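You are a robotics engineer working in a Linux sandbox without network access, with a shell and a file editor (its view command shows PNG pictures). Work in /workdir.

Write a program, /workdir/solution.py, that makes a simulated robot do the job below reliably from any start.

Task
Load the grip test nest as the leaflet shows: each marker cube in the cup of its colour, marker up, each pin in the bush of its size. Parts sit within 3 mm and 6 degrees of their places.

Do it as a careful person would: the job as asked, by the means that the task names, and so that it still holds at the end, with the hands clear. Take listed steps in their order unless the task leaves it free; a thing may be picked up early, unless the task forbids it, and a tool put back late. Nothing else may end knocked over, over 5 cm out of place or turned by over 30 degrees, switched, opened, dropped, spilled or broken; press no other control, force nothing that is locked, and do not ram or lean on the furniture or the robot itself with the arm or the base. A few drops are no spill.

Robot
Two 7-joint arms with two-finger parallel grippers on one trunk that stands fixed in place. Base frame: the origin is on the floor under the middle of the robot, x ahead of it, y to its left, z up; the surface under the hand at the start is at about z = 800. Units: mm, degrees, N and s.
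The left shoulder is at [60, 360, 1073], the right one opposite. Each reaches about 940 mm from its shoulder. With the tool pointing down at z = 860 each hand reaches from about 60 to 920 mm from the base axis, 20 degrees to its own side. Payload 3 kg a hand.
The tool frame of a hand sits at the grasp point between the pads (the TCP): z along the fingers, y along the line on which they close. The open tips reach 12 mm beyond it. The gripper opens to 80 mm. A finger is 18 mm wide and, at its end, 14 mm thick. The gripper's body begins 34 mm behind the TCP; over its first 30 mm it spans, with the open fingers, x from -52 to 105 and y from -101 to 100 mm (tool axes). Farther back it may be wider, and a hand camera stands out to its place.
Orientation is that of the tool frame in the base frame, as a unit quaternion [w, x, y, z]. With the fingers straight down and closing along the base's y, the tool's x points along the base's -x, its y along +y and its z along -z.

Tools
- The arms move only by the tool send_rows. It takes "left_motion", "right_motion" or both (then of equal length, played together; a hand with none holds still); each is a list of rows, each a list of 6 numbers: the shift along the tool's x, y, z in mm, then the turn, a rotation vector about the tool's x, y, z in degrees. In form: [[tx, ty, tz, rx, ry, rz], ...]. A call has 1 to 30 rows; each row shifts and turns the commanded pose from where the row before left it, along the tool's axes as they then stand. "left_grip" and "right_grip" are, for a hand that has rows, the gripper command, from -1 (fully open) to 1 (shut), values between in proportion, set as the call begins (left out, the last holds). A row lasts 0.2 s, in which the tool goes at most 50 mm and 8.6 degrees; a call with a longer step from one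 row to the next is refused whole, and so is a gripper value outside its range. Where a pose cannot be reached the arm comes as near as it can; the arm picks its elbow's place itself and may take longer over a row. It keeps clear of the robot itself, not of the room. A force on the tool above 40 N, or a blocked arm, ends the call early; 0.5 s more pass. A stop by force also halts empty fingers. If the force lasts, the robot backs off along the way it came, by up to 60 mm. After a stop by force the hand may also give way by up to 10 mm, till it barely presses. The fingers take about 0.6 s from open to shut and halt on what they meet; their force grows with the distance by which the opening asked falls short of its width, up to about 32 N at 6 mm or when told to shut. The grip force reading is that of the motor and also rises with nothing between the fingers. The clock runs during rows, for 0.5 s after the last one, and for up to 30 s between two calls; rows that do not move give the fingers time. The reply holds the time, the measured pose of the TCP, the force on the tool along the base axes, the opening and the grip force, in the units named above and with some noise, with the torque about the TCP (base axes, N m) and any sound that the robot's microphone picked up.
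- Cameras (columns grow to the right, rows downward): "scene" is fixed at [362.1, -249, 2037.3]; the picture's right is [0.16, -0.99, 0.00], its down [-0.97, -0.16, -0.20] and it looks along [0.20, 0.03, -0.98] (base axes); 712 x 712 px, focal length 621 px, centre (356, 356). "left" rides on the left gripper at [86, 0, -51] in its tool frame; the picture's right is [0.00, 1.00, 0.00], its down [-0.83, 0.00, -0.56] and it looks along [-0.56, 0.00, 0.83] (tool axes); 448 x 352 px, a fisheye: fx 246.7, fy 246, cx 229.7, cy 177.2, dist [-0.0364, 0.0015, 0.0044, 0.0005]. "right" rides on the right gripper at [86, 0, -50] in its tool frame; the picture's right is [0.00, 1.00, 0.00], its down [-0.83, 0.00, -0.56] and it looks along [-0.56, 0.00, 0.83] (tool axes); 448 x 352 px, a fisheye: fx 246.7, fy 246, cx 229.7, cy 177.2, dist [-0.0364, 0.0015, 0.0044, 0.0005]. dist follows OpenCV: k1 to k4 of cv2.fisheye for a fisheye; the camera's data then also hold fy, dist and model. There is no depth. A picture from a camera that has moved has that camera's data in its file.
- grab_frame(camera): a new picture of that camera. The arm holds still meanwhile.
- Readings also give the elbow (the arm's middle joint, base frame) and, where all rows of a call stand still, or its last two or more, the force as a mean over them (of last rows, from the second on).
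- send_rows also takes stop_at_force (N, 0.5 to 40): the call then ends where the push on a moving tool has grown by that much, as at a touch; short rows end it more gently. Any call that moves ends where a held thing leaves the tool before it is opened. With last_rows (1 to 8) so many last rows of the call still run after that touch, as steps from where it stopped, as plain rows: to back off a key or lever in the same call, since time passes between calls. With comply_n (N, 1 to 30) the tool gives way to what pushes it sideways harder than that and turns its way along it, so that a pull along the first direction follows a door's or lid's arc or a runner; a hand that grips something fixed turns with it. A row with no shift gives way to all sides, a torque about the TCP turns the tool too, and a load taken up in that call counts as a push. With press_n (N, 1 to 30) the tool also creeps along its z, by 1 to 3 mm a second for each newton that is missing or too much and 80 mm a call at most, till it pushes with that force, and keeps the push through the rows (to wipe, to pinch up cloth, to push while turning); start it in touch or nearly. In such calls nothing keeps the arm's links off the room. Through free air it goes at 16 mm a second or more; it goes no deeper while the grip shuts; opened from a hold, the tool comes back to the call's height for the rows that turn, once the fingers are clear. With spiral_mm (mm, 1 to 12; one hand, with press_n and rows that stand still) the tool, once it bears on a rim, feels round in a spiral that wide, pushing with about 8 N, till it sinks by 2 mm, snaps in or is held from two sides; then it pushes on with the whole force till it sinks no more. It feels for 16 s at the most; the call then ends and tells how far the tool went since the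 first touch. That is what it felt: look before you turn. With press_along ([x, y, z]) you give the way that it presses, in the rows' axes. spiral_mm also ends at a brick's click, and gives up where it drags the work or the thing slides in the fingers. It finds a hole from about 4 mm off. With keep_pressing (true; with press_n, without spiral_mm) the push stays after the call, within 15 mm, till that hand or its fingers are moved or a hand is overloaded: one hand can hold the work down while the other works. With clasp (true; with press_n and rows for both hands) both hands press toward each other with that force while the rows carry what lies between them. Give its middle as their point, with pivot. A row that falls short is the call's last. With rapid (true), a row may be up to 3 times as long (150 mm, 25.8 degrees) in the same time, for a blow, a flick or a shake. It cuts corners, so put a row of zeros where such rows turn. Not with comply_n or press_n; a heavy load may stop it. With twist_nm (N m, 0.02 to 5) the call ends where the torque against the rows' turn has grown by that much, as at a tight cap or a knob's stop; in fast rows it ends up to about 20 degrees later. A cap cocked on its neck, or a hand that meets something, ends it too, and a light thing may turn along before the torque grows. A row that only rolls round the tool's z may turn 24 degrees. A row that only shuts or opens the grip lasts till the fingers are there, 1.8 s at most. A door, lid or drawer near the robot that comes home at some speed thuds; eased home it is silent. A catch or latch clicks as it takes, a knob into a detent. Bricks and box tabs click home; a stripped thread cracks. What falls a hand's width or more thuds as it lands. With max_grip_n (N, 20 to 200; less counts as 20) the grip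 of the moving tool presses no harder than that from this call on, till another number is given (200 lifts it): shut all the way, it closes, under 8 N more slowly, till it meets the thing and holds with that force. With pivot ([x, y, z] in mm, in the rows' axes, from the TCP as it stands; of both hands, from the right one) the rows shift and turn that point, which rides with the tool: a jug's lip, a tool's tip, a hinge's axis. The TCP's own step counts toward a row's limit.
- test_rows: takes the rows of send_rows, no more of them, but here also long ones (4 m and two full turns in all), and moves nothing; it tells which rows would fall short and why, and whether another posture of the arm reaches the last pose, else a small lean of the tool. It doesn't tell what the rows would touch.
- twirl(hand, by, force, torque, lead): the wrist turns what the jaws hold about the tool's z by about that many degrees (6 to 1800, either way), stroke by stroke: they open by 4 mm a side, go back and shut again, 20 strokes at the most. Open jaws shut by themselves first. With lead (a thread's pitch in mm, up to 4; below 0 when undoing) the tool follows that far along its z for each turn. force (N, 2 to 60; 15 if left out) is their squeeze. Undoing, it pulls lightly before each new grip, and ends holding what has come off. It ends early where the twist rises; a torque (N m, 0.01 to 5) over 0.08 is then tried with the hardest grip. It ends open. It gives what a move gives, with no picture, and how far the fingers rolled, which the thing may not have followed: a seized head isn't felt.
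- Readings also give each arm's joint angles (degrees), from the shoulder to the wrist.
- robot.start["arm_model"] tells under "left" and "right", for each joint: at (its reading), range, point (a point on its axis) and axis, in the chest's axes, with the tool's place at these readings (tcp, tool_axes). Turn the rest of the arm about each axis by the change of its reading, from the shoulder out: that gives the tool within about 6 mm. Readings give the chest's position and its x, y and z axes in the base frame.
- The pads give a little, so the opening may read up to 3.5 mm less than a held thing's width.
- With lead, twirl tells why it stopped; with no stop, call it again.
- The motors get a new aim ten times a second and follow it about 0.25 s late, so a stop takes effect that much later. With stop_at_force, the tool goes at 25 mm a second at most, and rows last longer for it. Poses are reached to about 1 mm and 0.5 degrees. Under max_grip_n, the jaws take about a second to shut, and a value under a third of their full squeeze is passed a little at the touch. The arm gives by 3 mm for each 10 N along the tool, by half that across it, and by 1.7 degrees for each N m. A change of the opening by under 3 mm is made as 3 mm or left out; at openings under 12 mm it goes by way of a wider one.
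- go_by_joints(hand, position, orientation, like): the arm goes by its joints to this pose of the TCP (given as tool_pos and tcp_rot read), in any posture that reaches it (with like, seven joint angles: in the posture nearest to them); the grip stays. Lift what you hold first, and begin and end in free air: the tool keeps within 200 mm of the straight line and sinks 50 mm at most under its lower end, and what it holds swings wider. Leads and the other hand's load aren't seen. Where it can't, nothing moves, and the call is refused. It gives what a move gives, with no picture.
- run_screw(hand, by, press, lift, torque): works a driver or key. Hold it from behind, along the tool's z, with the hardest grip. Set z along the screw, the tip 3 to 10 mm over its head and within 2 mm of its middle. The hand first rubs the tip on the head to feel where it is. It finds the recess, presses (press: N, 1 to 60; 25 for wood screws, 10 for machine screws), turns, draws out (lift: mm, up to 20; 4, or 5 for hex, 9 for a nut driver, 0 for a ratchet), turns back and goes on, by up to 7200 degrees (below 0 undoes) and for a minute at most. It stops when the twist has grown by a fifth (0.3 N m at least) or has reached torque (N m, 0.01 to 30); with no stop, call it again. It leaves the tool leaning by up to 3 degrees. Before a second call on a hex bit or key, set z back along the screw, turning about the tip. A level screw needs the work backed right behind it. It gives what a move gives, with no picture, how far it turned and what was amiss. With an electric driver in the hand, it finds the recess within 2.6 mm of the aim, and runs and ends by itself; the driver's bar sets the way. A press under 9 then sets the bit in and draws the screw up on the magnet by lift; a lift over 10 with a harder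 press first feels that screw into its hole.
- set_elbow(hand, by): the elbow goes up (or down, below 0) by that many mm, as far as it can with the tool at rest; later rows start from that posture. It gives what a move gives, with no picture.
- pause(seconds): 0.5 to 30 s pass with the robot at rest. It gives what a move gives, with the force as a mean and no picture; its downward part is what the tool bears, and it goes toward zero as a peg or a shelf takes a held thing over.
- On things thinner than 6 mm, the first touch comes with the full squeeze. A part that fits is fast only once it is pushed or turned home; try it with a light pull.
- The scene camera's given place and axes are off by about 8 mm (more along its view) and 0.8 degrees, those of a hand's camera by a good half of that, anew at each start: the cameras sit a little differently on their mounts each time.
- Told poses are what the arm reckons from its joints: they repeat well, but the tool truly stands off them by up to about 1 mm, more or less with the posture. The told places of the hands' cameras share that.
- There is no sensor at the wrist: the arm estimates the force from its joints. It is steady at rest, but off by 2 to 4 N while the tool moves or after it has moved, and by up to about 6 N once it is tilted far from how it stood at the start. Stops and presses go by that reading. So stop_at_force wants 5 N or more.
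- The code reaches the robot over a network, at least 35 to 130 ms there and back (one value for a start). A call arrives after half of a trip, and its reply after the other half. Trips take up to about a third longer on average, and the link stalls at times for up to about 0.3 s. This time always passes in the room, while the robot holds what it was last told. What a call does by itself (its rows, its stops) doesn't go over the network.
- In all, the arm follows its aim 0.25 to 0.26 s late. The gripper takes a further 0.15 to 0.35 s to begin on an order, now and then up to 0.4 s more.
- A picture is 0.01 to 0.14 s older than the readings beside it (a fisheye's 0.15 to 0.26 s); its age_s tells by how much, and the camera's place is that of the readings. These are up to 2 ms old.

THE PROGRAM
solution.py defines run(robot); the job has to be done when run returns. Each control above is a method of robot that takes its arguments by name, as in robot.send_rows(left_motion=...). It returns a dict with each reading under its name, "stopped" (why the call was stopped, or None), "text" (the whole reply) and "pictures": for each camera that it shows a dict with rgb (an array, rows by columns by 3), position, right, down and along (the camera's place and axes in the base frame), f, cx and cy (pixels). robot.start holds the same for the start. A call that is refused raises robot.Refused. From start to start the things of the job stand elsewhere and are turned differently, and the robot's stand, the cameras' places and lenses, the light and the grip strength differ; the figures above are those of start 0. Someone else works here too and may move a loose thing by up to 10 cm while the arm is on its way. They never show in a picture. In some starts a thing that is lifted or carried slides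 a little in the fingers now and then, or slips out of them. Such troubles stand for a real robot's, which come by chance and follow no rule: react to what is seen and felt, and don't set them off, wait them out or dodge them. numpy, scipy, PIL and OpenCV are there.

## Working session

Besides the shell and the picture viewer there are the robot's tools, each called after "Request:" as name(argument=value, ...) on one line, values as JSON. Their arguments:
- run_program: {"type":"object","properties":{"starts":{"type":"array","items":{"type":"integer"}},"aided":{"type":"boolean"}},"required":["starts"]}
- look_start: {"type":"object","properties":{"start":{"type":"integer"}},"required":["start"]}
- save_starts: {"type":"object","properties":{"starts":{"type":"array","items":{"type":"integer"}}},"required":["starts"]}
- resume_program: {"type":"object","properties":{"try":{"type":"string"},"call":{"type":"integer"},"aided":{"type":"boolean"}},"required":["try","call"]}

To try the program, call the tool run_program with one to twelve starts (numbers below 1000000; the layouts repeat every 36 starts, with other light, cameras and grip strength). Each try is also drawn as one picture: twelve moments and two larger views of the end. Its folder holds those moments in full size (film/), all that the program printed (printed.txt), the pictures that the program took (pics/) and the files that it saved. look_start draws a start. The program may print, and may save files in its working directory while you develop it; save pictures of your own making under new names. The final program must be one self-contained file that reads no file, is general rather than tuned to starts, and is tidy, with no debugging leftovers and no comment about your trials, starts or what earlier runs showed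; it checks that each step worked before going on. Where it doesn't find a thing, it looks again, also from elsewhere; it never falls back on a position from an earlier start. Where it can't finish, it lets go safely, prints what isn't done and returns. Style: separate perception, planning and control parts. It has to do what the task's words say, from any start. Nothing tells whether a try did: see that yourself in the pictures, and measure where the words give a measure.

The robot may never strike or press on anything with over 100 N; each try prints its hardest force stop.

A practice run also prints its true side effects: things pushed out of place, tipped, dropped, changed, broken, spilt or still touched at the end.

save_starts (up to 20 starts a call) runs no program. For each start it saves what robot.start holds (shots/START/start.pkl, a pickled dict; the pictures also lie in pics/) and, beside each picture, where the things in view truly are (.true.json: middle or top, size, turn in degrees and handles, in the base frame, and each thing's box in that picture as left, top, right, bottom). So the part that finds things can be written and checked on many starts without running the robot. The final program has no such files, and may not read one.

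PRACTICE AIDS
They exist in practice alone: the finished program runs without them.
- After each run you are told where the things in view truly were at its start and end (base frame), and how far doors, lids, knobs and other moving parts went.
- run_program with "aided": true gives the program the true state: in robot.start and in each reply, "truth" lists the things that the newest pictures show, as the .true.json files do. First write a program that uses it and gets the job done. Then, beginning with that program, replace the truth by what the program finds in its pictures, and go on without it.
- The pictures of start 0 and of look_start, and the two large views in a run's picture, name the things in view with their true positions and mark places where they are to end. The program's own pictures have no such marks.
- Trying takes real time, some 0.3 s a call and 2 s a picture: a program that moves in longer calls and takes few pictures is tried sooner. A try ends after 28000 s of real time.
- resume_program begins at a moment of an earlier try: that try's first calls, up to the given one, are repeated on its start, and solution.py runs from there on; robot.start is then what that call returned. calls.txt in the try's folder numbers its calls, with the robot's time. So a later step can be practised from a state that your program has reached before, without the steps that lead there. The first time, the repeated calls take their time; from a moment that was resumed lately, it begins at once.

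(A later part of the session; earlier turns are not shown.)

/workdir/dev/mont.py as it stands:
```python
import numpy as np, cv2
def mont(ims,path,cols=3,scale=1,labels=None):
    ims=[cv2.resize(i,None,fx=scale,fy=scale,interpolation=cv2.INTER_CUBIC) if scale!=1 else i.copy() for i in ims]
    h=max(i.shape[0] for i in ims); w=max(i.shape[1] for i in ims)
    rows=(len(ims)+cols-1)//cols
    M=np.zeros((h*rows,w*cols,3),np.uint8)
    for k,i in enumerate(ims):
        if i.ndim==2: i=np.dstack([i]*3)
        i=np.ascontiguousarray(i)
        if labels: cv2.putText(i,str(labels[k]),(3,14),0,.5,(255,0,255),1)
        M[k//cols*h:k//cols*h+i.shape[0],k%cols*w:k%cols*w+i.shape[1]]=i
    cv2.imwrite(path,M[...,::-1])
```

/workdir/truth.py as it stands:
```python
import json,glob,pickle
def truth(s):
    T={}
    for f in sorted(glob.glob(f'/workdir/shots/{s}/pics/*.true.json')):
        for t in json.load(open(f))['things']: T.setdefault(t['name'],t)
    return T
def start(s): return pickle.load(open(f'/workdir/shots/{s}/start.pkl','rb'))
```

```bash
cd /workdir; wc -l src/*.py; cat build.sh; cat src/e_world.py
```

```text
   197 src/a_geometry.py
   398 src/b_shapes.py
   242 src/c_view.py
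   263 src/d_detect.py
   512 src/e_world.py
   456 src/f_plan.py
   503 src/g_control.py
  2571 total
#!/bin/bash
cd /workdir; cat src/[a-z]_*.py > core.py
if [ "$1" = dev ]; then cat core.py dev/hooks.py $2 > solution.py; fi
if [ "$1" = final ]; then cp core.py solution.py; fi
# ---- What is known about the bench ----

SURE_FIT, CLEAR_FIT, GOOD_FIT, FAIR_FIT, FAINT_FIT = 0.8, 0.72, 0.6, 0.5, 0.38  # merits
TOLERANCE = (3.0, 6.0)  # mm and degrees, of a part in its seat


def within(misfit, limits):
    return misfit[0] <= limits[0] and misfit[1] <= limits[1]


def convincing(result, thing, views, support=0.0):
    """Whether a fit can be believed; the plain shapes of pins and block also fit clutter."""
    bar = GOOD_FIT if isinstance(thing, (Pin, PinBlock)) else FAIR_FIT
    return merit(result) > FAIR_FIT and evidence(result, thing, views) + support > bar


def top_side(part, place):
    """The direction that would point straight up if the part at that pose lay level."""
    axes = rot(place).T
    if isinstance(part, Cube):
        axis = axes[np.abs(axes[:, 2]).argmax()]
    else:
        axis = axes[2] if abs(axes[2, 2]) > 0.7 else unit(Z - axes[2, 2] * axes[2])
    return axis * np.sign(axis[2])


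def on_table(place):
    return flat(*pos(place)[:2], TABLE_Z, yaw_of(place))


def over_table(part, place):
    """The height of the part's lowest point over the bench."""
    return pos(place)[2] - part.drop(place) - TABLE_Z


def levelled(part, place):
    """The pose, made exactly level if it nearly is."""
    axis = top_side(part, place)
    if angle_between(axis, Z) > 4.0:
        return place
    return pose(pos(place), turn_onto(axis, Z) @ rot(place))


def settled(part, place):
    """The pose of a loose part, levelled and set on the bench if it is that low."""
    place = levelled(part, place)
    height = over_table(part, place)
    return shifted(place, -height * Z) if height < 3.5 else place


class World:
    """The things on the bench, kept up to date from pictures."""

    def __init__(self):
        self.bench, self.nest, self.rack, self.block = Bench(), Nest(), Rack(), PinBlock()
        self.holders = [self.nest, self.rack, self.block]
        self.fixtures = [self.bench, *self.holders]
        self.parts = [Cube(name) if name in MARKERS else Pin(name) for name in ORDER]
        self.glanced = {}  # the fixtures' poses as the distant camera last had them
        for part in self.parts:
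            if part.name in Rack.POCKETS:
                part.store = self.rack
            if part.name in PinBlock.HOLES:
                part.store = self.block
            self.set_holder(part, part.store)

    # Bookkeeping

    def contents(self, holder):
        return [part for part in self.parts if part.holder is holder]

    def to_do(self):
        return [part for part in self.parts if part.holder is not self.nest]

    def solids(self, *without):
        return Boxes.join(thing.solid.placed(thing.pose) for thing in self.fixtures + self.parts
                          if thing.pose is not None and thing not in without)

    def obstacles(self, part=None):
        """All but the part; the furniture's outlines draw back from where the part lies."""
        if self.bench.pose is None:
            return TABLE + self.solids()
        furniture = self.bench.OUTLINES.placed(self.bench.pose)
        if part is not None and part.pose is not None:
            overlap = np.clip(-part.solid.gap(part.pose, furniture), 0.0, self.bench.MARGIN)
            furniture = furniture.grown(-overlap * (X + Y))
        return TABLE + self.solids(part, self.bench) + furniture

    def inland(self, points):
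        """How far the points lie within the edges of the bench."""
        top = self.bench.TOP.placed(self.bench.pose)
        return (top.halves[0] - np.abs(top.local(points)[0]))[:, :2].min(1)

    def stowed(self, holder):
        """The holder's contents, each with its pose in the holder's axes."""
        return [(part, holder.slot(part) if part.pose is None or holder.pose is None
                 else inverse(holder.pose) @ part.pose) for part in self.contents(holder)]

    def put(self, thing, place):
        """Notes a thing's pose; what it holds goes with it."""
        for part, slot in self.stowed(thing):
            self.put(part, place @ slot)
        thing.pose, thing.whereabouts = place, pos(place)

    def set_holder(self, part, holder):
        part.holder = holder
        for each in self.holders:
            each.filled = {held.name for held in self.contents(each)}

    def forget(self, part):
        part.pose = None
        self.set_holder(part, None)

    def sits_in(self, part, holder, limits=TOLERANCE):
        return within(part.misfit(part.pose, holder.seat(part)), limits)

    def at_rest(self, thing):
        """A thing's last pose, set level and to its proper height where that is known."""
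        if thing in self.fixtures:
            return on_table(thing.pose)
        if not thing.holder:
            return settled(thing, thing.pose)
        gap = TABLE_Z + pos(thing.holder.slot(thing))[2] - pos(thing.pose)[2]
        return shifted(levelled(thing, thing.pose), gap * Z)

    # Following things from picture to picture

    def guesses(self, thing, view):
        """Rough poses of a thing from one whole picture."""
        if isinstance(thing, Cube):
            centre = TABLE_Z + thing.HALF if thing.pose is None else pos(thing.pose)[2]
            return [shifted(marker, -thing.HALF * Z)
                    for marker in level_markers(view, thing.marker, centre + thing.HALF)]
        found = []
        if thing is self.bench:
            found = level_markers(view, thing.marker, TABLE_Z)
        if thing is self.nest:
            found = [nest_guess(view, thing)]
        if thing is self.block:
            found = block_guesses(view, thing)
        for part, slot in self.stowed(thing):
            if isinstance(part, Cube):
                top = slot @ pose(part.HALF * Z)
                markers = level_markers(view, part.marker, TABLE_Z + pos(top)[2])
                found += [marker @ inverse(top) for marker in markers]
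        if thing in (self.rack, self.block) and not thing.filled:  # it may have been nudged
            found += [thing.pose @ flat(x, y, 0) for x in range(-36, 37, 12) for y in (-14, 0, 14)]
        return [on_table(place) for place in found]

    def sighting(self, thing, views, play=TRACK):
        """The best fit of a thing, near its last pose or else anywhere; None if there is none."""
        contents = self.stowed(thing)
        model = Group(thing, contents, with_edges=thing is self.block) if contents else thing
        best = None
        if thing.pose is not None:
            others = self.solids(thing, *self.contents(thing))
            best = best_of([fit(model, self.at_rest(thing), views, others, play, windows)
                            for windows in (FINE, COARSE)], thing, views)
        if merit(best) < CLEAR_FIT or isinstance(thing, Cube):
            guesses = [guess for view in views for guess in self.guesses(thing, view)]
            edges_to_beat = best.count if merit(best) > FAIR_FIT else 0.0
            fresh = best_of([found for found in fits(model, guesses, views, Boxes(), play)
                             if found.count > edges_to_beat])
            if convincing(fresh, thing, views) and merit(fresh) > merit(best) + 0.05:
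                best = fresh
        return best if merit(best) > FAINT_FIT else None

    def facing(self, thing, place, views):
        """The pose, with a cube turned so that its marker is where the views have it."""
        if isinstance(thing, Cube):
            return with_marker(thing, place, views, self.solids(thing))
        return place

    def see(self, thing, views, play=TRACK, least=FAINT_FIT):
        """Brings a thing up to date, its holder first; False if the views don't show it."""
        if thing.holder:
            self.see(thing.holder, views, np.minimum(play, TRACK))
        found = self.sighting(thing, views, play)
        if merit(found) < least:
            return False
        self.put(thing, self.facing(thing, found.pose, views))
        if thing.holder and not self.sits_in(thing, thing.holder, (8.0, 20.0)):
            self.set_holder(thing, None)
        return True

    def glance(self, view):
        """From a distant view, notes the fixtures that are new or have clearly moved."""
        for thing in self.fixtures:
            found = self.sighting(thing, [view], ON_LEVEL)
            if convincing(found, thing, [view]):
                before = (thing.pose, self.glanced.get(thing))
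                if not any(within(apart(found.pose, p), (6, 3)) for p in before if p is not None):
                    self.put(thing, found.pose)
                self.glanced[thing] = found.pose

    def confirm(self, part, views):
        """Keeps the part for loaded only if the views show it in its seat."""
        play = freedom(lift=2.0, tilt=5.0) if isinstance(part, Cube) else ON_LEVEL
        if not (self.see(part, views, play) and self.sits_in(part, self.nest)):
            self.forget(part)

    # How the cameras sit

    def calibrate_hand(self, things, views):
        """Finds how a hand's camera sits from several views of these things, which stand level."""
        mount, lead = views[0].mount, things[0]
        mount.offset = np.eye(4)
        sightings = [self.sighting(lead, [view], UPRIGHT) for view in views]
        if None in sightings:
            return False
        # Each view has the thing off its true place by the same shift in the camera's axes.
        terms = np.concatenate([np.c_[X, Y, -rot(view.camera)] for view in views])
        height = pos(self.at_rest(lead))[2]
        seen = np.concatenate([pos(found.pose) - height * Z for found in sightings])
        solution = np.linalg.lstsq(terms, seen, rcond=None)[0]
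        if np.abs(terms @ solution - seen).max() > 5.0:
            return False
        mount.offset = pose(solution[2:])
        whole = lead.holder or lead
        self.put(whole, shifted(whole.pose, np.r_[solution[:2] - pos(lead.pose)[:2], 0.0]))
        things = [thing for thing in things if self.see(thing, views, ON_LEVEL)]
        if not things:
            return False
        guesses = [(thing, thing.pose) for thing in things]
        results = fit_together(guesses, views, self.solids(*things),
                               freedom(lift=0.3, tilt=0.05), (3.0, *FINE), mount)
        for thing, result in zip(things, results):
            self.put(thing, result.pose)
        return merit(results[0]) > FAIR_FIT

    def calibrate_scene(self, view, known):
        """Finds how the fixed camera sits from things that the hands' cameras have measured."""
        found = self.sighting(known[0], [view], ON_LEVEL)
        if found:
            error = pos(known[0].pose) - pos(found.pose)
            view.mount.offset = view.mount.offset @ pose(error @ rot(view.camera))
            fit_together([(thing, thing.pose) for thing in known], [view], Boxes(),
                         freedom(0.3, 0.3, 0.01, 0.05), COARSE, view.mount)
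        for thing in self.fixtures:
            if thing not in known:
                self.see(thing, [view], ON_LEVEL, GOOD_FIT)
        self.glanced = {}
        self.glance(view)


# ---- Finding a part that is lost ----

SEARCH_Z = TABLE_Z + 18.0  # about the middle of a part that lies loose
SINK = 6.0  # how far a fit may put a part into the bench
CLEAR_CHANGE = 3.0  # in grains
LEADS_PER_SEARCH, LEADS_PER_VIEW = 8, 3

# A set of guesses to be fitted: the model, its poses, their freedom and the windows for edges.
Attempt = namedtuple("Attempt", "model guesses play windows", defaults=(ANY_WAY, COARSE))


def search_stances(part):
    """Rotations in which a loose part may have come to rest: the level ones, then leaning ones."""
    if isinstance(part, Cube):
        return [turn(Z, np.arange(0, 90, 15)),
                [turn(Z, way) @ turn(X, tilt) @ turn(Z, yaw)
                 for way in range(0, 360, 45) for tilt in (18, 36) for yaw in (0, 30, 60)]]
    return [[np.eye(3), *turn(Z, np.arange(0, 180, 15)) @ turn(X, 90)],
            [turn(Z, way) @ turn(X, tilt) for way in range(0, 360, 24) for tilt in (25, 50, 72)]]


class Search:
    """A search for one part, from a new overview and earlier ones, the latest of them first."""

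    def __init__(self, world, part, overview, earlier_overviews, arms):
        self.world, self.part, self.overview, self.arms = world, part, overview, arms
        self.changes = [Changes(overview, earlier) for earlier in earlier_overviews]

    # Where to look

    def coloured_spots(self, view):
        if self.part.name not in HUES:
            return []
        world, name = self.world, self.part.name
        known = world.solids(self.part, *world.holders) + world.nest.walls.placed(world.nest.pose)
        return [patch.mean(0) for patch in colour_patches(view, name, SEARCH_Z, known.grown(4.0))]

    def usual_places(self):
        """Where the part was last, and where it belongs before and after the job."""
        part, holders = self.part, filter(None, (self.part.store, self.world.nest))
        slots = [pos(holder.seat(part)) for holder in holders]
        return [slots[0] if part.whereabouts is None else part.whereabouts, *slots]

    def change_at(self, point):
        """How clearly the overviews show that something has come to lie at a point.

        The earlier ones only count once the latest has led nowhere.
        """
        count = 1 if len(self.part.searched) <= LEADS_PER_SEARCH else None
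        return max(changes.strength(point) for changes in self.changes[:count])

    def ruled_out(self, point):
        """Whether a point is in plain sight and unchanged; any edge may pass for a steel pin."""
        world, part = self.world, self.part
        if part.name in HUES or np.linalg.norm(self.usual_places() - point, axis=1).min() < 25.0:
            return False
        screens = self.arms + world.solids(part, world.bench).grown(3.0)
        return self.overview.shows(point[None], screens)[0] and self.change_at(point) < CLEAR_CHANGE

    def repeats(self, spot):
        """How often the part has been sought at a spot."""
        return sum(np.linalg.norm(spot - other) < 20.0 for other in self.part.searched)

    def ranked(self, leads):
        """The spots of leads, given with their strengths, on the bench and the likeliest first."""
        last, bench = self.usual_places()[0], self.world.bench

        def doubt(lead):
            spot, strength = lead
            wear = 2.0 * np.sqrt(self.repeats(spot))
            return np.linalg.norm(spot - last) / 150.0 - np.log2(strength) + wear

        spots, tops = [], (bench.TOP + bench.SIDE_STAND).placed(bench.pose)
        for spot, _ in sorted(leads, key=doubt):
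            fresh = all(np.linalg.norm(spot - other) > 15.0 for other in spots)
            if fresh and tops.distance(spot[None]) < 25.0:
                spots.append(spot)
        return spots

    def leads(self):
        """Spots at which the part may be, from the overviews."""
        leads = [(spot * (1, 1, 0) + SEARCH_Z * Z, 4.0) for spot in self.usual_places()]
        leads += [(spot, 6.0) for spot in self.coloured_spots(self.overview)]
        for age, changes in enumerate(self.changes):
            for spot, strength in changes.spots(SEARCH_Z):
                if self.arms.hide(spot[None], self.overview.eye)[0]:  # they never park quite alike
                    strength /= 6.0
                leads.append((spot, min(strength, 16.0) / 6.0 ** age))
        return self.ranked(leads)[:LEADS_PER_SEARCH]

    def telling_spots(self, view):
        """Where a hand's view shows the part's colour or, for steel, streaks; clearest first."""
        if self.part.name in HUES:
            return self.coloured_spots(view)
        return list(itertools.filterfalse(self.ruled_out, streaky_spots(view, SEARCH_Z)))

    def close_leads(self, view):
        """Spots at which the part may be, from a hand's view."""
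        leads = [(spot, 1 / rank) for rank, spot in enumerate(self.telling_spots(view), 1)]
        return self.ranked(leads)[:LEADS_PER_VIEW]

    # What a close look shows

    def dropped(self, spot, axes):
        """The part with these axes, let down at a spot till it touches."""
        heights = np.arange(TABLE_Z + 130.0, TABLE_Z, -2.0)
        places = pose(spot * (1, 1, 0) + heights[:, None] * Z, axes)
        below = TABLE + self.world.solids(self.part)
        touching = self.part.solid.clearance(places, below, 5.0) < -1.5
        return places[max(touching.argmax() - 1, 0) if touching.any() else -1]

    def open_holes(self):
        """The part's pose in each vacant hole that is wide enough for it."""
        world, part = self.world, self.part
        return [holder.seat(pin) for holder in (world.block, world.nest)
                for pin in world.parts if isinstance(pin, Pin) and isinstance(part, Pin)
                and pin.radius >= part.radius and pin.holder is not holder]

    def could_rest(self, place):
        """Whether the part at that pose is borne by something and sunk into nothing."""
        world, part = self.world, self.part
        for hole in self.open_holes():
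            offset = pos(place) - pos(hole)
            if np.hypot(*offset[:2]) < 14.0 and -4.0 < offset[2] < 26.0 and abs(place[2, 2]) > 0.85:
                return True
        height = over_table(part, place)
        if height < -SINK or part.solid.gap(place, world.solids(part, world.bench)) < -3.5:
            return False
        if height < 3.5 and angle_between(top_side(part, place), Z) < 6.0:
            return True
        if isinstance(part, Pin) and abs(place[2, 2]) < 0.8:  # both halves need something beneath
            axis = transform(place, np.linspace(-part.HALF, part.HALF, 26)[:, None] * Z)
            gaps = (TABLE + world.solids(part)).distance(axis - 3.0 * Z) - part.radius
            if gaps.reshape(2, -1).min(1).max() > 1.0:
                return False
        return part.solid.gap(place, world.solids(part)) < 4.0

    def support(self, result):
        """What a change in the overview adds to the evidence for a fit."""
        return 0.07 * np.log2(np.clip(self.change_at(pos(result.pose)) / CLEAR_CHANGE, 1.0, 4.0))

    def mistaken(self, place, views):
        """Whether what lies at that pose has more of the colour of another lost part."""
        part, others = self.part, self.world.solids(self.part)
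        rivals = [other for other in self.world.parts
                  if other.pose is None and type(other) is type(part) and other is not part]
        inside = np.mgrid[-2:3, -2:3, -2:3].reshape(3, -1).T * part.solid.halves.max(0) / 2.8
        points = transform(place, inside)
        return any(colour_share(rival.name, points, views, others)
                   > colour_share(part.name, points, views, others) for rival in rivals)

    def promising(self, result, views):
        return (convincing(result, self.part, views, self.support(result))
                and not self.ruled_out(pos(result.pose)) and not self.mistaken(result.pose, views))

    def credible(self, result, views):
        sure = merit(result) > SURE_FIT and over_table(self.part, result.pose) > -SINK
        return self.promising(result, views) and (sure or self.could_rest(result.pose))

    def weight(self, result, views):
        return evidence(result, self.part, views) + self.support(result)

    def attempts(self, views, spot, results):
        """Sets of guesses near a spot, the quick ones first; the last shake the results so far."""
        part, reach = self.part, np.inf if self.part.name in HUES else 80.0
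        shown = [point for point in self.telling_spots(views[0])
                 if np.linalg.norm(point - spot) < reach][:2]
        spots = [spot, *(spot + 12.0 * way for way in (X, Y, -X, -Y)), *shown]
        if isinstance(part, Cube):
            markers = [marker for view in views for marker in free_markers(view, part.marker)]
            yield Attempt(part, [marker @ pose(-part.HALF * Z) for marker in markers])
            body, spots = Die(part.name), spots + colour_peaks(part.name, spot, views)
        else:
            body, streaks = part, [streak_guess(part, point, views) for point in (spot, *shown)]
            holes = [shifted(hole, lift * Z) for hole in self.open_holes() for lift in (0, 15)
                     if np.linalg.norm(pos(hole) - spot) < 72.0]
            yield Attempt(part, streaks + holes)
            lowered = [shifted(streak, -depth * Z)  # highlights lie above the axis
                       for streak in streaks for depth in (0.0, 1.5, 3.0, 5.0)]
            yield Attempt(part, lowered, SHIFT_ONLY, COARSE[1:])
        for stances in search_stances(part):
            yield Attempt(body, [self.dropped(point, axes) for axes in stances for point in spots])
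        rng = np.random.default_rng(len(part.searched))
        for scale in (4.0, 3.0, 2.0):  # a fit may have caught on the edges of something else
            leaders = [result for result in results if self.promising(result, views)]
            leaders.sort(key=lambda result: -self.weight(result, views))
            shaken = [nudged(result.pose, rng.normal(0.0, scale, 6) * (1, 1, 1, 2.5, 2.5, 2.5))
                      for result in leaders[:4] for _ in range(16)]
            yield Attempt(body, shaken, ANY_WAY, COARSE[1:])

    def candidates(self, views, spot):
        """Credible fits of the part near a spot; the search goes on till one is clear."""
        others, results, found = self.world.solids(self.part), [], []
        for model, guesses, play, windows in self.attempts(views, spot, results):
            latest = fits(model, guesses, views, others, play, 8, windows)
            results += latest
            found += [result for result in latest if self.credible(result, views)]
            if any(merit(result) > CLEAR_FIT for result in found):
                break
        return found

    def discover(self, views, spot):
        """Looks for the part near a spot, however it may stand, lie or lean."""
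        world, part = self.world, self.part
        for holder in world.holders:
            if holder.solid.placed(holder.pose).distance(spot[None]) < 70.0:
                world.see(holder, views, ON_LEVEL)
        candidates = self.candidates(views, spot)
        if not candidates:
            return False
        best = max(candidates, key=lambda found: self.weight(found, views))
        place = settled(part, world.facing(part, best.pose, views))
        best = fit(part, place, views, world.solids(part), ON_LEVEL, FINE)
        if merit(best) < FAINT_FIT:
            return False
        world.put(part, best.pose)
        for holder in filter(None, (part.store, world.nest)):
            if world.sits_in(part, holder, TOLERANCE if holder is world.nest else (5.0, 6.0)):
                world.set_holder(part, holder)
        return True


# ---- A part in the fingers ----

# Its play along and about three axes: level between the pads, across them, and downward.
# A pin shows little of its distance, so the height at which it was gripped has to stand in.
STEADY = {Cube: np.array([2.0, 1.0, 2.0, 0.4, 1.5, 0.4]),
          Pin: np.array([2.0, 1.0, 0.05, 0.3, 0.03, 0.3])}
SLID = np.array([1.0, 1.0, 15.0, 0.3, 0.03, 0.3])
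SWUNG = np.array([3.0, 1.0, 6.0, 0.3, 25.0, 0.3])


def clamped(part, grip):
    """A part's pose in the tool's axes once the pads have centred and squared it."""
    axes = rot(grip).T
    if isinstance(part, Cube) or part.by_its_ends(grip):
        normal = axes[np.abs(axes[:, 1]).argmax()]
        squaring = turn_onto(normal, np.sign(normal[1]) * Y)
    else:
        squaring = turn_onto(axes[2], unit(axes[2] * (1, 0, 1)))
    return pose(pos(grip) * (1, 0, 1), squaring @ rot(grip))


def see_held(part, grip, view, others):
    """The part's pose in the tool's axes, also where it has slid or swung between the pads."""
    down = unit(-rot(view.tool)[2] * (1, 0, 1))
    axes = rot(view.tool) @ np.c_[np.cross(Y, down), Y, down]
    foot = transform(inverse(grip), pos(grip) + part.drop(view.tool @ grip) * down)
    if isinstance(part, Pin) and others.hide(transform(view.tool @ grip, [foot]), view.eye)[0]:
        return grip
    slides = [pose(a * down) for a in range(-12, 25, 4)]
    swings = [pose(a * down, turn(Y, b)) for a in (0, 6, 12) for b in range(-80, 81, 10)]
    best = fit(part, view.tool @ grip, [view], others, STEADY[type(part)], COARSE[1:], axes)
    for moves, play, lead in ((slides, SLID, 0.08), (swings, SWUNG, 0.15)):
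        guesses = [view.tool @ move @ grip for move in moves]
        moved = best_of(fits(part, guesses, [view], others, play, axes=axes))
        feet = np.array([transform(at, foot) for at in (view.tool @ grip, moved.pose)])
        rows_apart = np.ptp(view.project(feet)[:, 1])  # the pads allow no move to the side
        if (merit(moved) > max(merit(best) + lead, FAINT_FIT) and rows_apart > 3.5
                and not within(part.misfit(moved.pose, best.pose), (2.5, 5.0))):
            best = moved
    if merit(best) < FAINT_FIT:
        return grip
    if isinstance(part, Pin):  # its lower end is the one that counts
        hidden = others + BETWEEN_FINGERS.placed(view.tool)
        best = fit(part, best.pose, [view], hidden, STEADY[Pin], COARSE[1:], axes)
    return inverse(view.tool) @ best.pose
```

```bash
cd /workdir; cat src/g_control.py
```

```text
# ======================================================================================
# Control
# ======================================================================================

STILL = [[0.0] * 6]
ROWS_PER_CALL = 30
TOUCH_FORCE, PUSH_FORCE = 7.0, 10.0
ATTEMPTS = 24  # picks, carries and setbacks in one round
ROUNDS = 6  # for each part; one that comes to a dead end counts double
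NEAR_NEST = 260.0  # from its middle, of a fall that may upset what is loaded
SWEEP = [(x, y, SEARCH_Z) for y in (-800.0, -500.0, -200.0, 100.0, 400.0) for x in (450.0, 780.0)]


class Setback(Exception):
    """A step did not work, but the job can go on from a fresh look."""

    blame = 7.0  # the cost, in planning, of trying the same pose again


class Slip(Setback):
    """The part has left the fingers, which says little against the way it was held."""

    blame = 2.0


class Blocked(Setback):
    """The hand has met something where the way should have been free."""


class DeadEnd(Exception):
    """More tries of the same kind would not help with a part."""


class Stuck(DeadEnd):
    """No hand can take the part where it lies."""


class Arm:
    """One arm with its gripper and camera, and the part that it holds."""

    def __init__(self, robot, hand):
        self.robot, self.hand, self.mount = robot, hand, Mount()
        self.part = self.grip = None
        self.caution = 0.0  # added to the room that its paths leave
        self.misses = 0  # how often the part has failed to go down in its present grip
        self.note(robot.start)
        camera = View(robot.start["pictures"][hand], self.mount).told
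        self.tool_from_camera = inverse(camera) @ self.tool

    def note(self, reply):
        w, x, y, z = reply[f"{self.hand}_tcp_rot"]
        axes = Rotation.from_quat((x, y, z, w)).as_matrix()
        self.tool = pose(reply[f"{self.hand}_tool_pos"], axes)
        self.opening = reply[f"{self.hand}_width"]
        self.joints = np.array(reply[f"{self.hand}_joint angles"])

    def call(self, control, **arguments):
        try:
            return getattr(self.robot, control)(**arguments)
        except self.robot.Refused as refusal:
            raise Setback(f"the robot refused {control}: {refusal}") from refusal

    def look(self):
        picture = self.call("grab_frame", camera=self.hand)["pictures"][self.hand]
        return View(picture, self.mount, self.tool_from_camera, self.opening)

    # Moving

    def send(self, rows, opening=None, **options):
        """Plays the rows and returns why they were stopped, if they were."""
        if opening is not None:
            options[f"{self.hand}_grip"] = 1.0 - opening / 40.0
        for first in range(0, len(rows), ROWS_PER_CALL):
            options[f"{self.hand}_motion"] = rows[first:first + ROWS_PER_CALL]
            reply = self.call("send_rows", **options)
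            self.note(reply)
            if self.part and self.opening < self.part.width(self.grip) - 4.5:
                self.part.whereabouts = pos(self.tool)
                self.part = self.grip = None
                raise Slip("it slipped out of the fingers")
            if reply["stopped"]:
                return reply["stopped"]
        return None

    def follow(self, poses, step=20.0, opening=None, **options):
        """Goes through the poses in free air."""
        rows = rows_along(np.array([self.tool, *poses]), step) + STILL
        allowed = 8.0 + apart(self.tool, poses[-1])[0] / 80  # rows go by the tool's own axes
        stopped = self.send(rows, opening, **options)
        if stopped or not within(apart(self.tool, poses[-1]), (allowed, 4.0)):
            self.send(STILL * 3)
            self.caution += 25.0
            raise Blocked(stopped or f"the {self.hand} arm fell short of its aim")

    def sink_to(self, goal):
        """Goes slowly down to the goal, ready to stop at a touch."""
        self.follow([goal], 5.0, stop_at_force=TOUCH_FORCE)

    def reaches(self, path):
        rows = rows_along(np.array([self.tool, *path]), 120.0, 25.0)[:ROWS_PER_CALL]
        return "fall short" not in self.call("test_rows", **{f"{self.hand}_motion": rows})["text"]

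    def travel(self, goal, world, opening=None, onward=()):
        """Goes over everything on the bench to the goal, or to as low above it as is safe.

        It takes a way from whose end the arm can go on to the onward poses.
        """
        body = gripper(max(self.opening, opening or 0.0)) + WRIST_SWEEP
        obstacles = world.obstacles()
        if self.part:
            body += self.part.solid.placed(self.grip)
            obstacles += obstacles.placed(pose(SLIDE * Z))
        obstacles += keep_out(world, self.part)
        margin = min(self.caution, 100.0) + (16.0 if self.part else 24.0)
        for other_way, bend in itertools.product((False, True), (0.0, 0.5, 1.0)):
            path = plan_path(self.hand, self.tool, self.joints[-1], goal, body, obstacles, margin,
                             bend, other_way)
            if self.reaches([*path, *onward]):
                return self.follow(path, 30.0 if self.part else 45.0, opening)
        raise Setback(f"the way is out of the {self.hand} arm's reach")

    def go_over(self, goal, above, world, opening=None):
        """Travels to a pose above the goal, in a posture that lets the arm go down to it."""
        self.travel(above, world, opening, [goal])
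        if forearm_gap(self.hand, goal[None], *self.joints[5:, None], world.obstacles()) < 5.0:
            raise Setback(f"the {self.hand} forearm would come down on something")

    def park(self, world, swing=0.0):
        """Goes out of the way, and brings back an elbow that has wandered."""
        home, joints = parking(self.hand, swing)
        if apart(self.tool, home)[0] > 20.0:
            self.travel(home, world)
        if np.abs(self.joints - joints).max() > 6.0:
            x, y, z, w = Rotation.from_matrix(rot(home)).as_quat().tolist()
            self.note(self.call("go_by_joints", hand=self.hand, position=pos(home).tolist(),
                                orientation=[w, x, y, z], like=joints.tolist()))

    def rise(self, height):
        self.follow([drawn_back(self.tool, height)], 18.0)

    def feel_along(self, shift, step):
        """Goes slowly by the shift, or till it touches something."""
        poses = np.array([self.tool, shifted(self.tool, shift)])
        self.send(rows_along(poses, step), stop_at_force=TOUCH_FORCE)

    def press_down(self):
        self.send(STILL * 15, press_n=PUSH_FORCE, press_along=(-rot(self.tool)[2]).tolist())

    def height_over(self, goal):
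        return pos(self.tool)[2] - pos(goal)[2]

    # Handling a part

    def take(self, part, place, grasp):
        """Lowers the open fingers round the part at that place, grips it and lifts it."""
        self.follow([drawn_back(grasp, 55.0)])
        self.feel_along(pos(grasp) - pos(self.tool), 3.5)
        if self.height_over(grasp) > 3.0:
            self.rise(65.0 - self.height_over(grasp))
            raise Setback("the fingers met something on the way down")
        grip = clamped(part, inverse(self.tool) @ place)
        opened = self.opening
        self.send(STILL * 6, opening=0.0)
        if not -4.0 < self.opening - part.width(grip) < 2.0:
            self.send(STILL * 4, opening=opened)
            self.rise(65.0)
            raise Setback("the fingers did not close on it squarely")
        self.part, self.grip, self.misses = part, grip, 0
        self.rise(36.0)

    def line_up(self, goal):
        """Sinks in short steps till the foot of the held part is right over its place."""
        foot = pos(self.grip) - self.part.drop(goal @ self.grip) * rot(goal)[2]
        for _ in range(3):
            error = (transform(goal, foot) - transform(self.tool, foot)) * (1, 1, 0)
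            if np.linalg.norm(error) > 0.4:
                self.follow([shifted(self.tool, 0.6 * error - 1.7 * Z)])

    def set_down(self, goal, depth):
        """Lowers the held part by feel; depth is that of its seat, or 0 on the bench."""
        lowest, highest = (-6.5, depth / 2) if depth else (-SLIDE, 14.0 + 3.0 * self.misses)
        self.feel_along((lowest - 2.5 - self.height_over(goal)) * Z, 2.2)
        if depth and self.height_over(goal) > highest:  # it may be on the chamfer
            self.press_down()
        if not lowest < self.height_over(goal) < highest:
            self.misses += 1
            self.rise(depth + 25.0 - self.height_over(goal))
            raise Setback("it did not come to rest at the height of its place")

    def let_go(self):
        opening = open_for(self.part, self.grip)
        self.part = self.grip = None
        self.send(STILL * 4, opening=opening)
        self.rise(65.0)


class Job:
    """Surveys the bench, loads the parts one by one and checks the result."""

    def __init__(self, robot):
        self.world, self.scene_mount = World(), Mount()
        self.arms = {hand: Arm(robot, hand) for hand in HANDS}
        self.swing = swing_out_of_sight(np.array(robot.start["pictures"]["scene"]["position"]))
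        self.first_overview = None
        self.last_overviews = {}  # for each part, the last from while its place was known
        self.trials = []

    def holding_arm(self):
        return next((arm for arm in self.arms.values() if arm.part), None)

    def make_way_for(self, hand):
        """Parks the arms that hold nothing, all but the one named."""
        for arm in self.arms.values():
            if arm.hand != hand and not arm.part:
                arm.park(self.world)

    @contextlib.contextmanager
    def trying(self, arm, tool):
        """Holds a setback against the tool pose at which it came about."""
        try:
            yield
        except Setback as setback:
            self.trials.append(Trial(arm.hand, tool, setback.blame))
            raise

    @staticmethod
    def persist(step, tries=4):
        """Repeats a step that meets with a setback."""
        for _ in range(tries - 1):
            try:
                return step()
            except Setback as setback:
                print(f"Trying again: {setback}")
        return step()

    # Looking

    def scene_view(self):
        """A picture of the whole bench with the arms out of the way."""
        right = self.arms["right"]
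        self.make_way_for("right")
        if not self.holding_arm():
            right.park(self.world, self.swing)
        return View(right.call("grab_frame", camera="scene")["pictures"]["scene"], self.scene_mount)

    def overview(self):
        view = self.scene_view()
        self.world.glance(view)
        return view

    def look_round(self, target, headings=(-60, 0, 60), distance=230.0, hand=None):
        """Views of a point from several sides, by the given hand or else the nearer one."""
        hand = hand or min(HANDS, key=lambda side: np.linalg.norm(target - SHOULDERS[side]))
        self.make_way_for(hand)
        views = []
        for heading in headings:
            vantage = plan_view(self.world, hand, target, heading, distance)
            if vantage is not None:
                with contextlib.suppress(Setback):
                    self.arms[hand].travel(vantage, self.world, opening=80.0)
                    views.append(self.arms[hand].look())
        return views

    def sweep(self, first=SWEEP[0]):
        """Views of the whole bench from the hands, outward from a first point."""
        for point in sorted(np.array(SWEEP), key=lambda point: np.linalg.norm(point - first)):
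            yield from self.look_round(point, (0,), 330.0)

    def survey(self):
        """Finds the fixtures, and how the three cameras sit."""
        world = self.world
        self.first_overview = self.overview()
        for thing in world.fixtures:
            if thing.pose is None and not any(world.see(thing, [v], UPRIGHT) for v in self.sweep()):
                raise Setback(f"the {thing.name} was not found")
        racked, measured = world.contents(world.rack), []
        for hand, things, beside in (("right", [world.nest], world.bench),
                                     ("left", racked or [world.rack], world.block)):
            middle = np.mean([pos(thing.pose) for thing in things], axis=0)
            views = self.look_round(middle, (-50, 0, 50), 260.0, hand)
            if len(views) < 2 or not world.calibrate_hand(things, views):
                raise Setback(f"the {hand} camera's views do not agree")
            measured += things
            if world.see(beside, views, ON_LEVEL, CLEAR_FIT):
                measured.append(beside)
        overview = self.scene_view()
        self.last_overviews = dict.fromkeys(world.parts, overview)
        world.calibrate_scene(overview, measured)
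        for part in world.contents(None):
            world.see(part, [overview], ON_LEVEL)

    def search_at(self, search, spot):
        """Looks round a spot, from other sides than the last time."""
        views = self.look_round(spot, np.add((-60, 0, 60), (0, 30, -30)[search.repeats(spot) % 3]))
        search.part.searched.append(spot)
        return bool(views) and search.discover(views, spot)

    def find(self, part):
        """Follows up what the overview suggests, then goes over the whole bench."""
        earlier = [self.last_overviews[part], self.first_overview]
        search = Search(self.world, part, self.overview(), earlier, parked_arms(self.swing))
        leads = search.leads()
        if any(self.search_at(search, spot) for spot in leads):
            return
        for view in self.sweep(leads[0]):
            if any(self.search_at(search, spot) for spot in search.close_leads(view)):
                return
        raise DeadEnd("it was not found")

    def inspect(self):
        world = self.world
        self.overview()
        views = self.look_round(pos(world.nest.pose) + 40.0 * Z, (-40, 40), hand="right")
        if not views:
            raise Setback("the nest could not be looked at")
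        for part in world.contents(world.nest):
            world.confirm(part, views)

    def nest_upset_by(self, part):
        """Whether the part has knocked others out of their seats in its fall."""
        nest = self.world.nest
        loaded = self.world.contents(nest)
        if loaded and np.hypot(*(part.whereabouts - pos(nest.pose))[:2]) < NEAR_NEST:
            self.persist(self.inspect)
        return any(other.holder is not nest for other in loaded)

    # Loading

    def choose_transfer(self, part, to_seat):
        """The next carry; the part is searched for where it is lost or seems out of reach."""
        for _ in range(2):
            if part.pose is not None:
                plan = plan_transfer(self.world, part, self.trials, to_seat)
                if plan:
                    return plan
                self.world.forget(part)
            self.find(part)
        plan = plan_transfer(self.world, part, self.trials, to_seat)
        if plan is None:
            raise Stuck("no hand can take it where it lies")
        return plan

    def fetch(self, part, to_seat):
        """Picks the part up, after a look from just above it."""
        world = self.world
        for _ in range(4):
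            plan = self.choose_transfer(part, to_seat)
            if to_seat and part.holder is world.nest:
                return
            self.make_way_for(plan.hand)
            arm, expected = self.arms[plan.hand], part.pose
            grasp = expected @ inverse(plan.grip)
            with self.trying(arm, grasp):
                arm.go_over(grasp, drawn_back(grasp, 70.0), world, plan.opening)
                if not world.see(part, [arm.look()]):
                    self.overview()
                    if within(part.misfit(part.pose, expected), (6.0, 6.0)):
                        world.forget(part)
                    continue
                place = world.at_rest(part)
                grasp = place @ inverse(plan.grip)
                clear = gripper(plan.opening).gap(grasp, world.obstacles(part)) > 0
                if clear and within(apart(place, expected), (6.0, 6.0)):
                    world.forget(part)
                    return arm.take(part, place, grasp)
        raise Setback("it does not stay in one place")

    def aim(self, arm, plan, nest_at_planning):
        """Looks at the held part and the nest; returns the tool pose that puts it in place."""
        view, nest = arm.look(), self.world.nest
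        arm.grip = see_held(arm.part, arm.grip, view, self.world.solids().grown(2.0))
        target = plan.target
        if plan.seated:
            view.hand += arm.part.solid.grown(1.0).placed(view.tool @ arm.grip)
            if not self.world.see(nest, [view], ON_LEVEL if arm.part.round else TRACK):
                arm.caution += 50.0
                raise Setback("the nest is not in sight")
            target = nest.pose @ inverse(nest_at_planning) @ target
        return target @ inverse(arm.grip)

    def approach(self, arm, plan, depth):
        """Brings the part close over its place; returns the goal, or None if that has changed."""
        nest, planned = self.world.nest.pose, plan.target @ inverse(arm.grip)
        arm.go_over(planned, shifted(planned, (depth + 20.0) * Z), self.world)
        rough = self.aim(arm, plan, nest)
        if not within(apart(rough, planned), (10.0, 6.0)):
            return None
        arm.sink_to(shifted(rough, (depth + HOVER) * Z))
        if not plan.seated:
            return rough
        goal = self.aim(arm, plan, nest)
        if not within(apart(goal, rough), (4.0, 2.0)):
            return None
        arm.line_up(goal)
        return goal

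    def deliver(self, arm, to_seat):
        """Puts the held part into its seat or on the bench; False if that needs a new plan."""
        world, part = self.world, arm.part
        plan = plan_place(world, part, arm.hand, arm.grip[None], np.zeros(1), pos(arm.tool),
                          self.trials, to_seat and arm.misses < 2)
        if plan is None:
            raise Setback("there is no place for it")
        depth = world.nest.depth(part) if plan.seated else 0.0
        with self.trying(arm, plan.target @ inverse(arm.grip)):
            goal = self.approach(arm, plan, depth)
            if goal is None:
                return False
            arm.set_down(goal, depth)
        world.put(part, goal @ arm.grip)
        world.set_holder(part, world.nest if plan.seated else None)
        arm.let_go()
        if plan.seated:
            world.confirm(part, [arm.look()])
        else:
            self.trials.append(Trial(None, part.pose, REGRASP_COST))
        return True

    def move(self, part, to_seat=True):
        """Brings the part into its seat or else onto a bare spot, going on after setbacks."""
        self.trials = []
        for arm in self.arms.values():
            arm.caution = 0.0
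        known = [other for other in self.world.parts if other.pose is not None]
        self.last_overviews |= dict.fromkeys(known, self.persist(self.overview))
        for _ in range(ATTEMPTS):
            try:
                if self.holding_arm():
                    part.searched.clear()
                    if self.deliver(self.holding_arm(), to_seat) and not to_seat:
                        return
                elif to_seat and part.holder is self.world.nest:
                    return
                else:
                    self.fetch(part, to_seat)
            except Setback as setback:
                print(f"{part.name}: {setback}")
                if isinstance(setback, Blocked):
                    with contextlib.suppress(Setback):
                        self.overview()
                if isinstance(setback, Slip) and self.nest_upset_by(part):
                    return
        self.empty_hands()
        raise DeadEnd("there were too many setbacks")

    def load(self, part):
        """Seats the part; one that lies between loaded parts is first dug out from among them."""
        try:
            self.move(part)
        except Stuck:
            blockers = in_the_way(self.world, part)
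            if not blockers:
                raise
            print(f"{part.name}: making room by taking out", ", ".join(b.name for b in blockers))
            for other in [*blockers, part]:
                self.move(other, to_seat=False)

    def load_all(self):
        """Keeps loading the first part in the leaflet's order that is not in the nest.

        Parts that have gone astray are all sought first, so that no hand runs into them.
        """
        rounds = Counter()
        while pending := [part for part in self.world.to_do() if rounds[part] < ROUNDS]:
            lost = [part for part in pending if part.pose is None and not part.searched]
            part, step = (lost[0], self.find) if lost else (pending[0], self.load)
            rounds[part] += 1
            try:
                step(part)
            except (DeadEnd, Setback) as trouble:
                rounds[part] += 1
                print(f"{part.name}: {trouble}")
            if not self.world.to_do():
                self.persist(self.inspect)

    def empty_hands(self):
        """Sets down a part that is still held: on a bare spot, or else straight below."""
        for _ in range(4):
            if self.holding_arm():
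                with contextlib.suppress(Setback):
                    self.deliver(self.holding_arm(), to_seat=False)
        arm = self.holding_arm()
        if arm:
            with contextlib.suppress(Setback):
                arm.feel_along((TABLE_Z - pos(arm.tool)[2]) * Z, 3.5)
                arm.let_go()

    def run(self):
        try:
            self.persist(self.survey)
            self.load_all()
        except Setback as setback:
            print(f"Stopping: {setback}")
        self.empty_hands()
        for arm in self.arms.values():
            with contextlib.suppress(Setback):
                arm.park(self.world)
        names = ", ".join(part.name for part in self.world.to_do())
        print(f"Not done. Not in the nest: {names}." if names else "All parts are in the nest.")


def run(robot):
    Job(robot).run()
```

```bash
cd /workdir/dev; cat steel_run3.py; cat util.py; ps aux | grep steel_run | head; tail -n 2 /tmp/o0 /tmp/o1
```

```text
from util import *
part=int(sys.argv[1]); only=[int(a) for a in sys.argv[2:]]
def ax(T): a=rot(T)[:,2]; a=a*np.sign(a[2]+1e-9); return '%s h%4.0f s%2.0f'%(pos(T).round(),bearing(a),90-angle_between(a,Z))
for f,off in (('/tmp/steel3.pkl',100),('/tmp/steel2.pkl',0)):
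    D=pickle.load(open(f,'rb'))
    for i,d in enumerate(D,off):
        if i%2!=part or (only and i not in only): continue
        S,vs,spot=steel_case(d); p=S.part
        for o in S.world.parts:
            if o.pose is None and o is not p: o.pose=flat(0,3000,0)
        if S.discover(vs,spot):
            b=fit(p,p.pose,vs,S.world.solids(p),ON_LEVEL*.001,(1.5,))
            print(i,d[0],ax(b.pose),'m%.2f ev%.2f'%(merit(b),evidence(b,p,vs)),'%.1f'%S.change_at(pos(b.pose)),'| lead off %.0f'%np.linalg.norm((spot-pos(p.pose))[:2]),d[5][:5],flush=True)
        for v in vs+d[6]: v.image=None
    del D
print(999,'done')
import sys,pickle,os; sys.path.insert(0,os.environ.get('CORE_DIR','/workdir')); sys.path.insert(0,'/workdir/dev')
from core import *
from mont import mont
from truth import truth,start
np.set_printoptions(suppress=True,precision=2,linewidth=160)
def tool_of(r,h):
    q=r[h+'_tcp_rot']; return pose(r[h+'_tool_pos'],Rotation.from_quat([*q[1:],q[0]]).as_matrix())
def load(path,M):
    S=pickle.load(open(path,'rb'))
    return [View(s[2]['pictures'][s[1]],M[s[1]],*((inverse(View(s[2]['pictures'][s[1]],Mount()).told)@tool_of(s[3],s[1]),s[3][s[1]+'_width']) if s[1]!='scene' else ())) for s in S]
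def mounts(): return {k:Mount() for k in ('left','right','scene')}
def draw(view,items,others=Boxes(),k=2,crop=None):
    im=cv2.resize(view.rgb,None,fx=k,fy=k,interpolation=cv2.INTER_CUBIC); allp=[]
    for t,p in items:
        rest=Boxes.join(u.solid.placed(q) for u,q in items if u is not t)
        g=visible_edges(t,p,view,others+rest); m=match_edges(view,g,1.5)
        for q in view.project(g.points): cv2.circle(im,tuple(((q+.5)*k-.5).round().astype(int).tolist()),1,(255,0,255),-1); allp.append(q)
        for q in m.pixels: cv2.circle(im,tuple(((q+.5)*k-.5).round().astype(int).tolist()),1,(0,255,255),-1)
    if crop and allp:
        c=(np.mean(allp,0)*k).astype(int); x=int(np.clip(c[0]-crop//2,0,im.shape[1]-crop)); y=int(np.clip(c[1]-crop//2,0,im.shape[0]-crop)); im=im[y:y+crop,x:x+crop]
    return im
def desc(T): return '%s yaw %.2f tilt %.2f'%(pos(T),yaw_of(T),angle_between(rot(T)[:,2],Z))
def wire(im,view,boxes,k,col=(0,255,0)):
    for F,h in zip(boxes.frames,boxes.halves):
        for ax in range(3):
            i,j=[a for a in range(3) if a!=ax]
            for si in (1,-1):
                for sj in (1,-1):
                    P=np.zeros((30,3)); P[:,ax]=np.linspace(-h[ax],h[ax],30); P[:,i]=si*h[i]; P[:,j]=sj*h[j]
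                    q=view.project(transform(F,P)); ok=view.within(q,0)
                    q=((q+.5)*k-.5).round().astype(int)
                    for a in range(29):
                        if ok[a] and ok[a+1]: cv2.line(im,tuple(q[a].tolist()),tuple(q[a+1].tolist()),col,1)
    return im
def big(view,k): return cv2.resize(view.rgb,None,fx=k,fy=k,interpolation=cv2.INTER_CUBIC)
import glob,re
def run_dir(n): return '/workdir/runs/%03d_start%d'%n if isinstance(n,tuple) else glob.glob('/workdir/runs/%03d_*'%n)[0]
def load_rec(n):
    d=run_dir(n); S,C=pickle.load(open(d+'/rec.pkl','rb')); M=mounts(); cam=None
    for l in open(d+'/log.txt'):
        m=re.match(r'#\d+ pic (\w+)',l)
        if m: cam=m.group(1)
        m=re.match(r'\s+calib (\w+) \[(.*)\]',l)
        if m: M['scene' if m.group(1)=='scene' else cam].offset=nudged(np.eye(4),np.array(m.group(2).split(),float))
    tfc={h:inverse(View(S['pictures'][h],Mount()).told)@tool_of(S,h) for h in HANDS}; V={}; last=S
    for i,(name,k,r) in enumerate(C,1):
        if name=='grab_frame':
            c=k['camera']; V[i]=View(r['pictures'][c],M[c],*((tfc[c],last[c+'_width']) if c!='scene' else ())); V[i].cam=c
        elif isinstance(r,dict) and 'clock' in r: last=r
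    return V,M

def calls(n): return pickle.load(open(run_dir(n)+'/rec.pkl','rb'))[1]
def loglines(n): return open(run_dir(n)+'/log.txt').read().split('\n')
def nums(s): return np.array(re.findall(r'-?\d+\.?\d*',s),float)
def fatten(v):
    if v.image is None:
        image = cv2.GaussianBlur(v.rgb.astype(np.float32), (0, 0), 0.6)
        pixels = image[::4, ::4].reshape(-1, 3)
        low, high = np.percentile(pixels.sum(1), (55, 85))
        grey = np.median(pixels[(pixels.sum(1) >= low) & (pixels.sum(1) <= high)], axis=0)
        v.image = image / np.maximum(grey, 1.0)
    return v
def steel_case(d):
    n,k,W,vs,spot,txt,sc=d; W.holders=[W.nest,W.rack,W.block]; W.nest.walls=Nest().walls; vs=[fatten(v) for v in vs]; sc=[fatten(v) for v in sc]; p=W.parts[6]; p.searched=[]
    sw=swing_out_of_sight(sc[0].eye) if n[0]>=25 else 0.0
    return Search(W,p,sc[0],sc[1:],parked_arms(sw)),vs,spot
agent    11759  0.0  0.0   7696  3212 ?        S    03:12   0:00 timeout 1200 python steel_run3.py 0
agent    11760  0.0  0.0   7696  3212 ?        S    03:12   0:00 timeout 1200 python steel_run3.py 1
agent    11836  0.0  0.0   4320  2664 ?        S    03:22   0:00 grep steel_run
==> /tmp/o0 <==
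60 (28, 18) [ 659. -436.  814.] h   3 s 0 m0.70 ev0.93 6.8 | lead off 2 True 
62 (28, 19) [529.  76. 806.] h-119 s 0 m0.53 ev0.66 10.1 | lead off 35 True 

==> /tmp/o1 <==
63 (28, 11) [653. -47. 838.] h  39 s90 m0.81 ev0.77 14.4 | lead off 4 True 
67 (28, 6) [871. 142. 806.] h -99 s 0 m0.61 ev0.76 13.2 | lead off 19 True 
```

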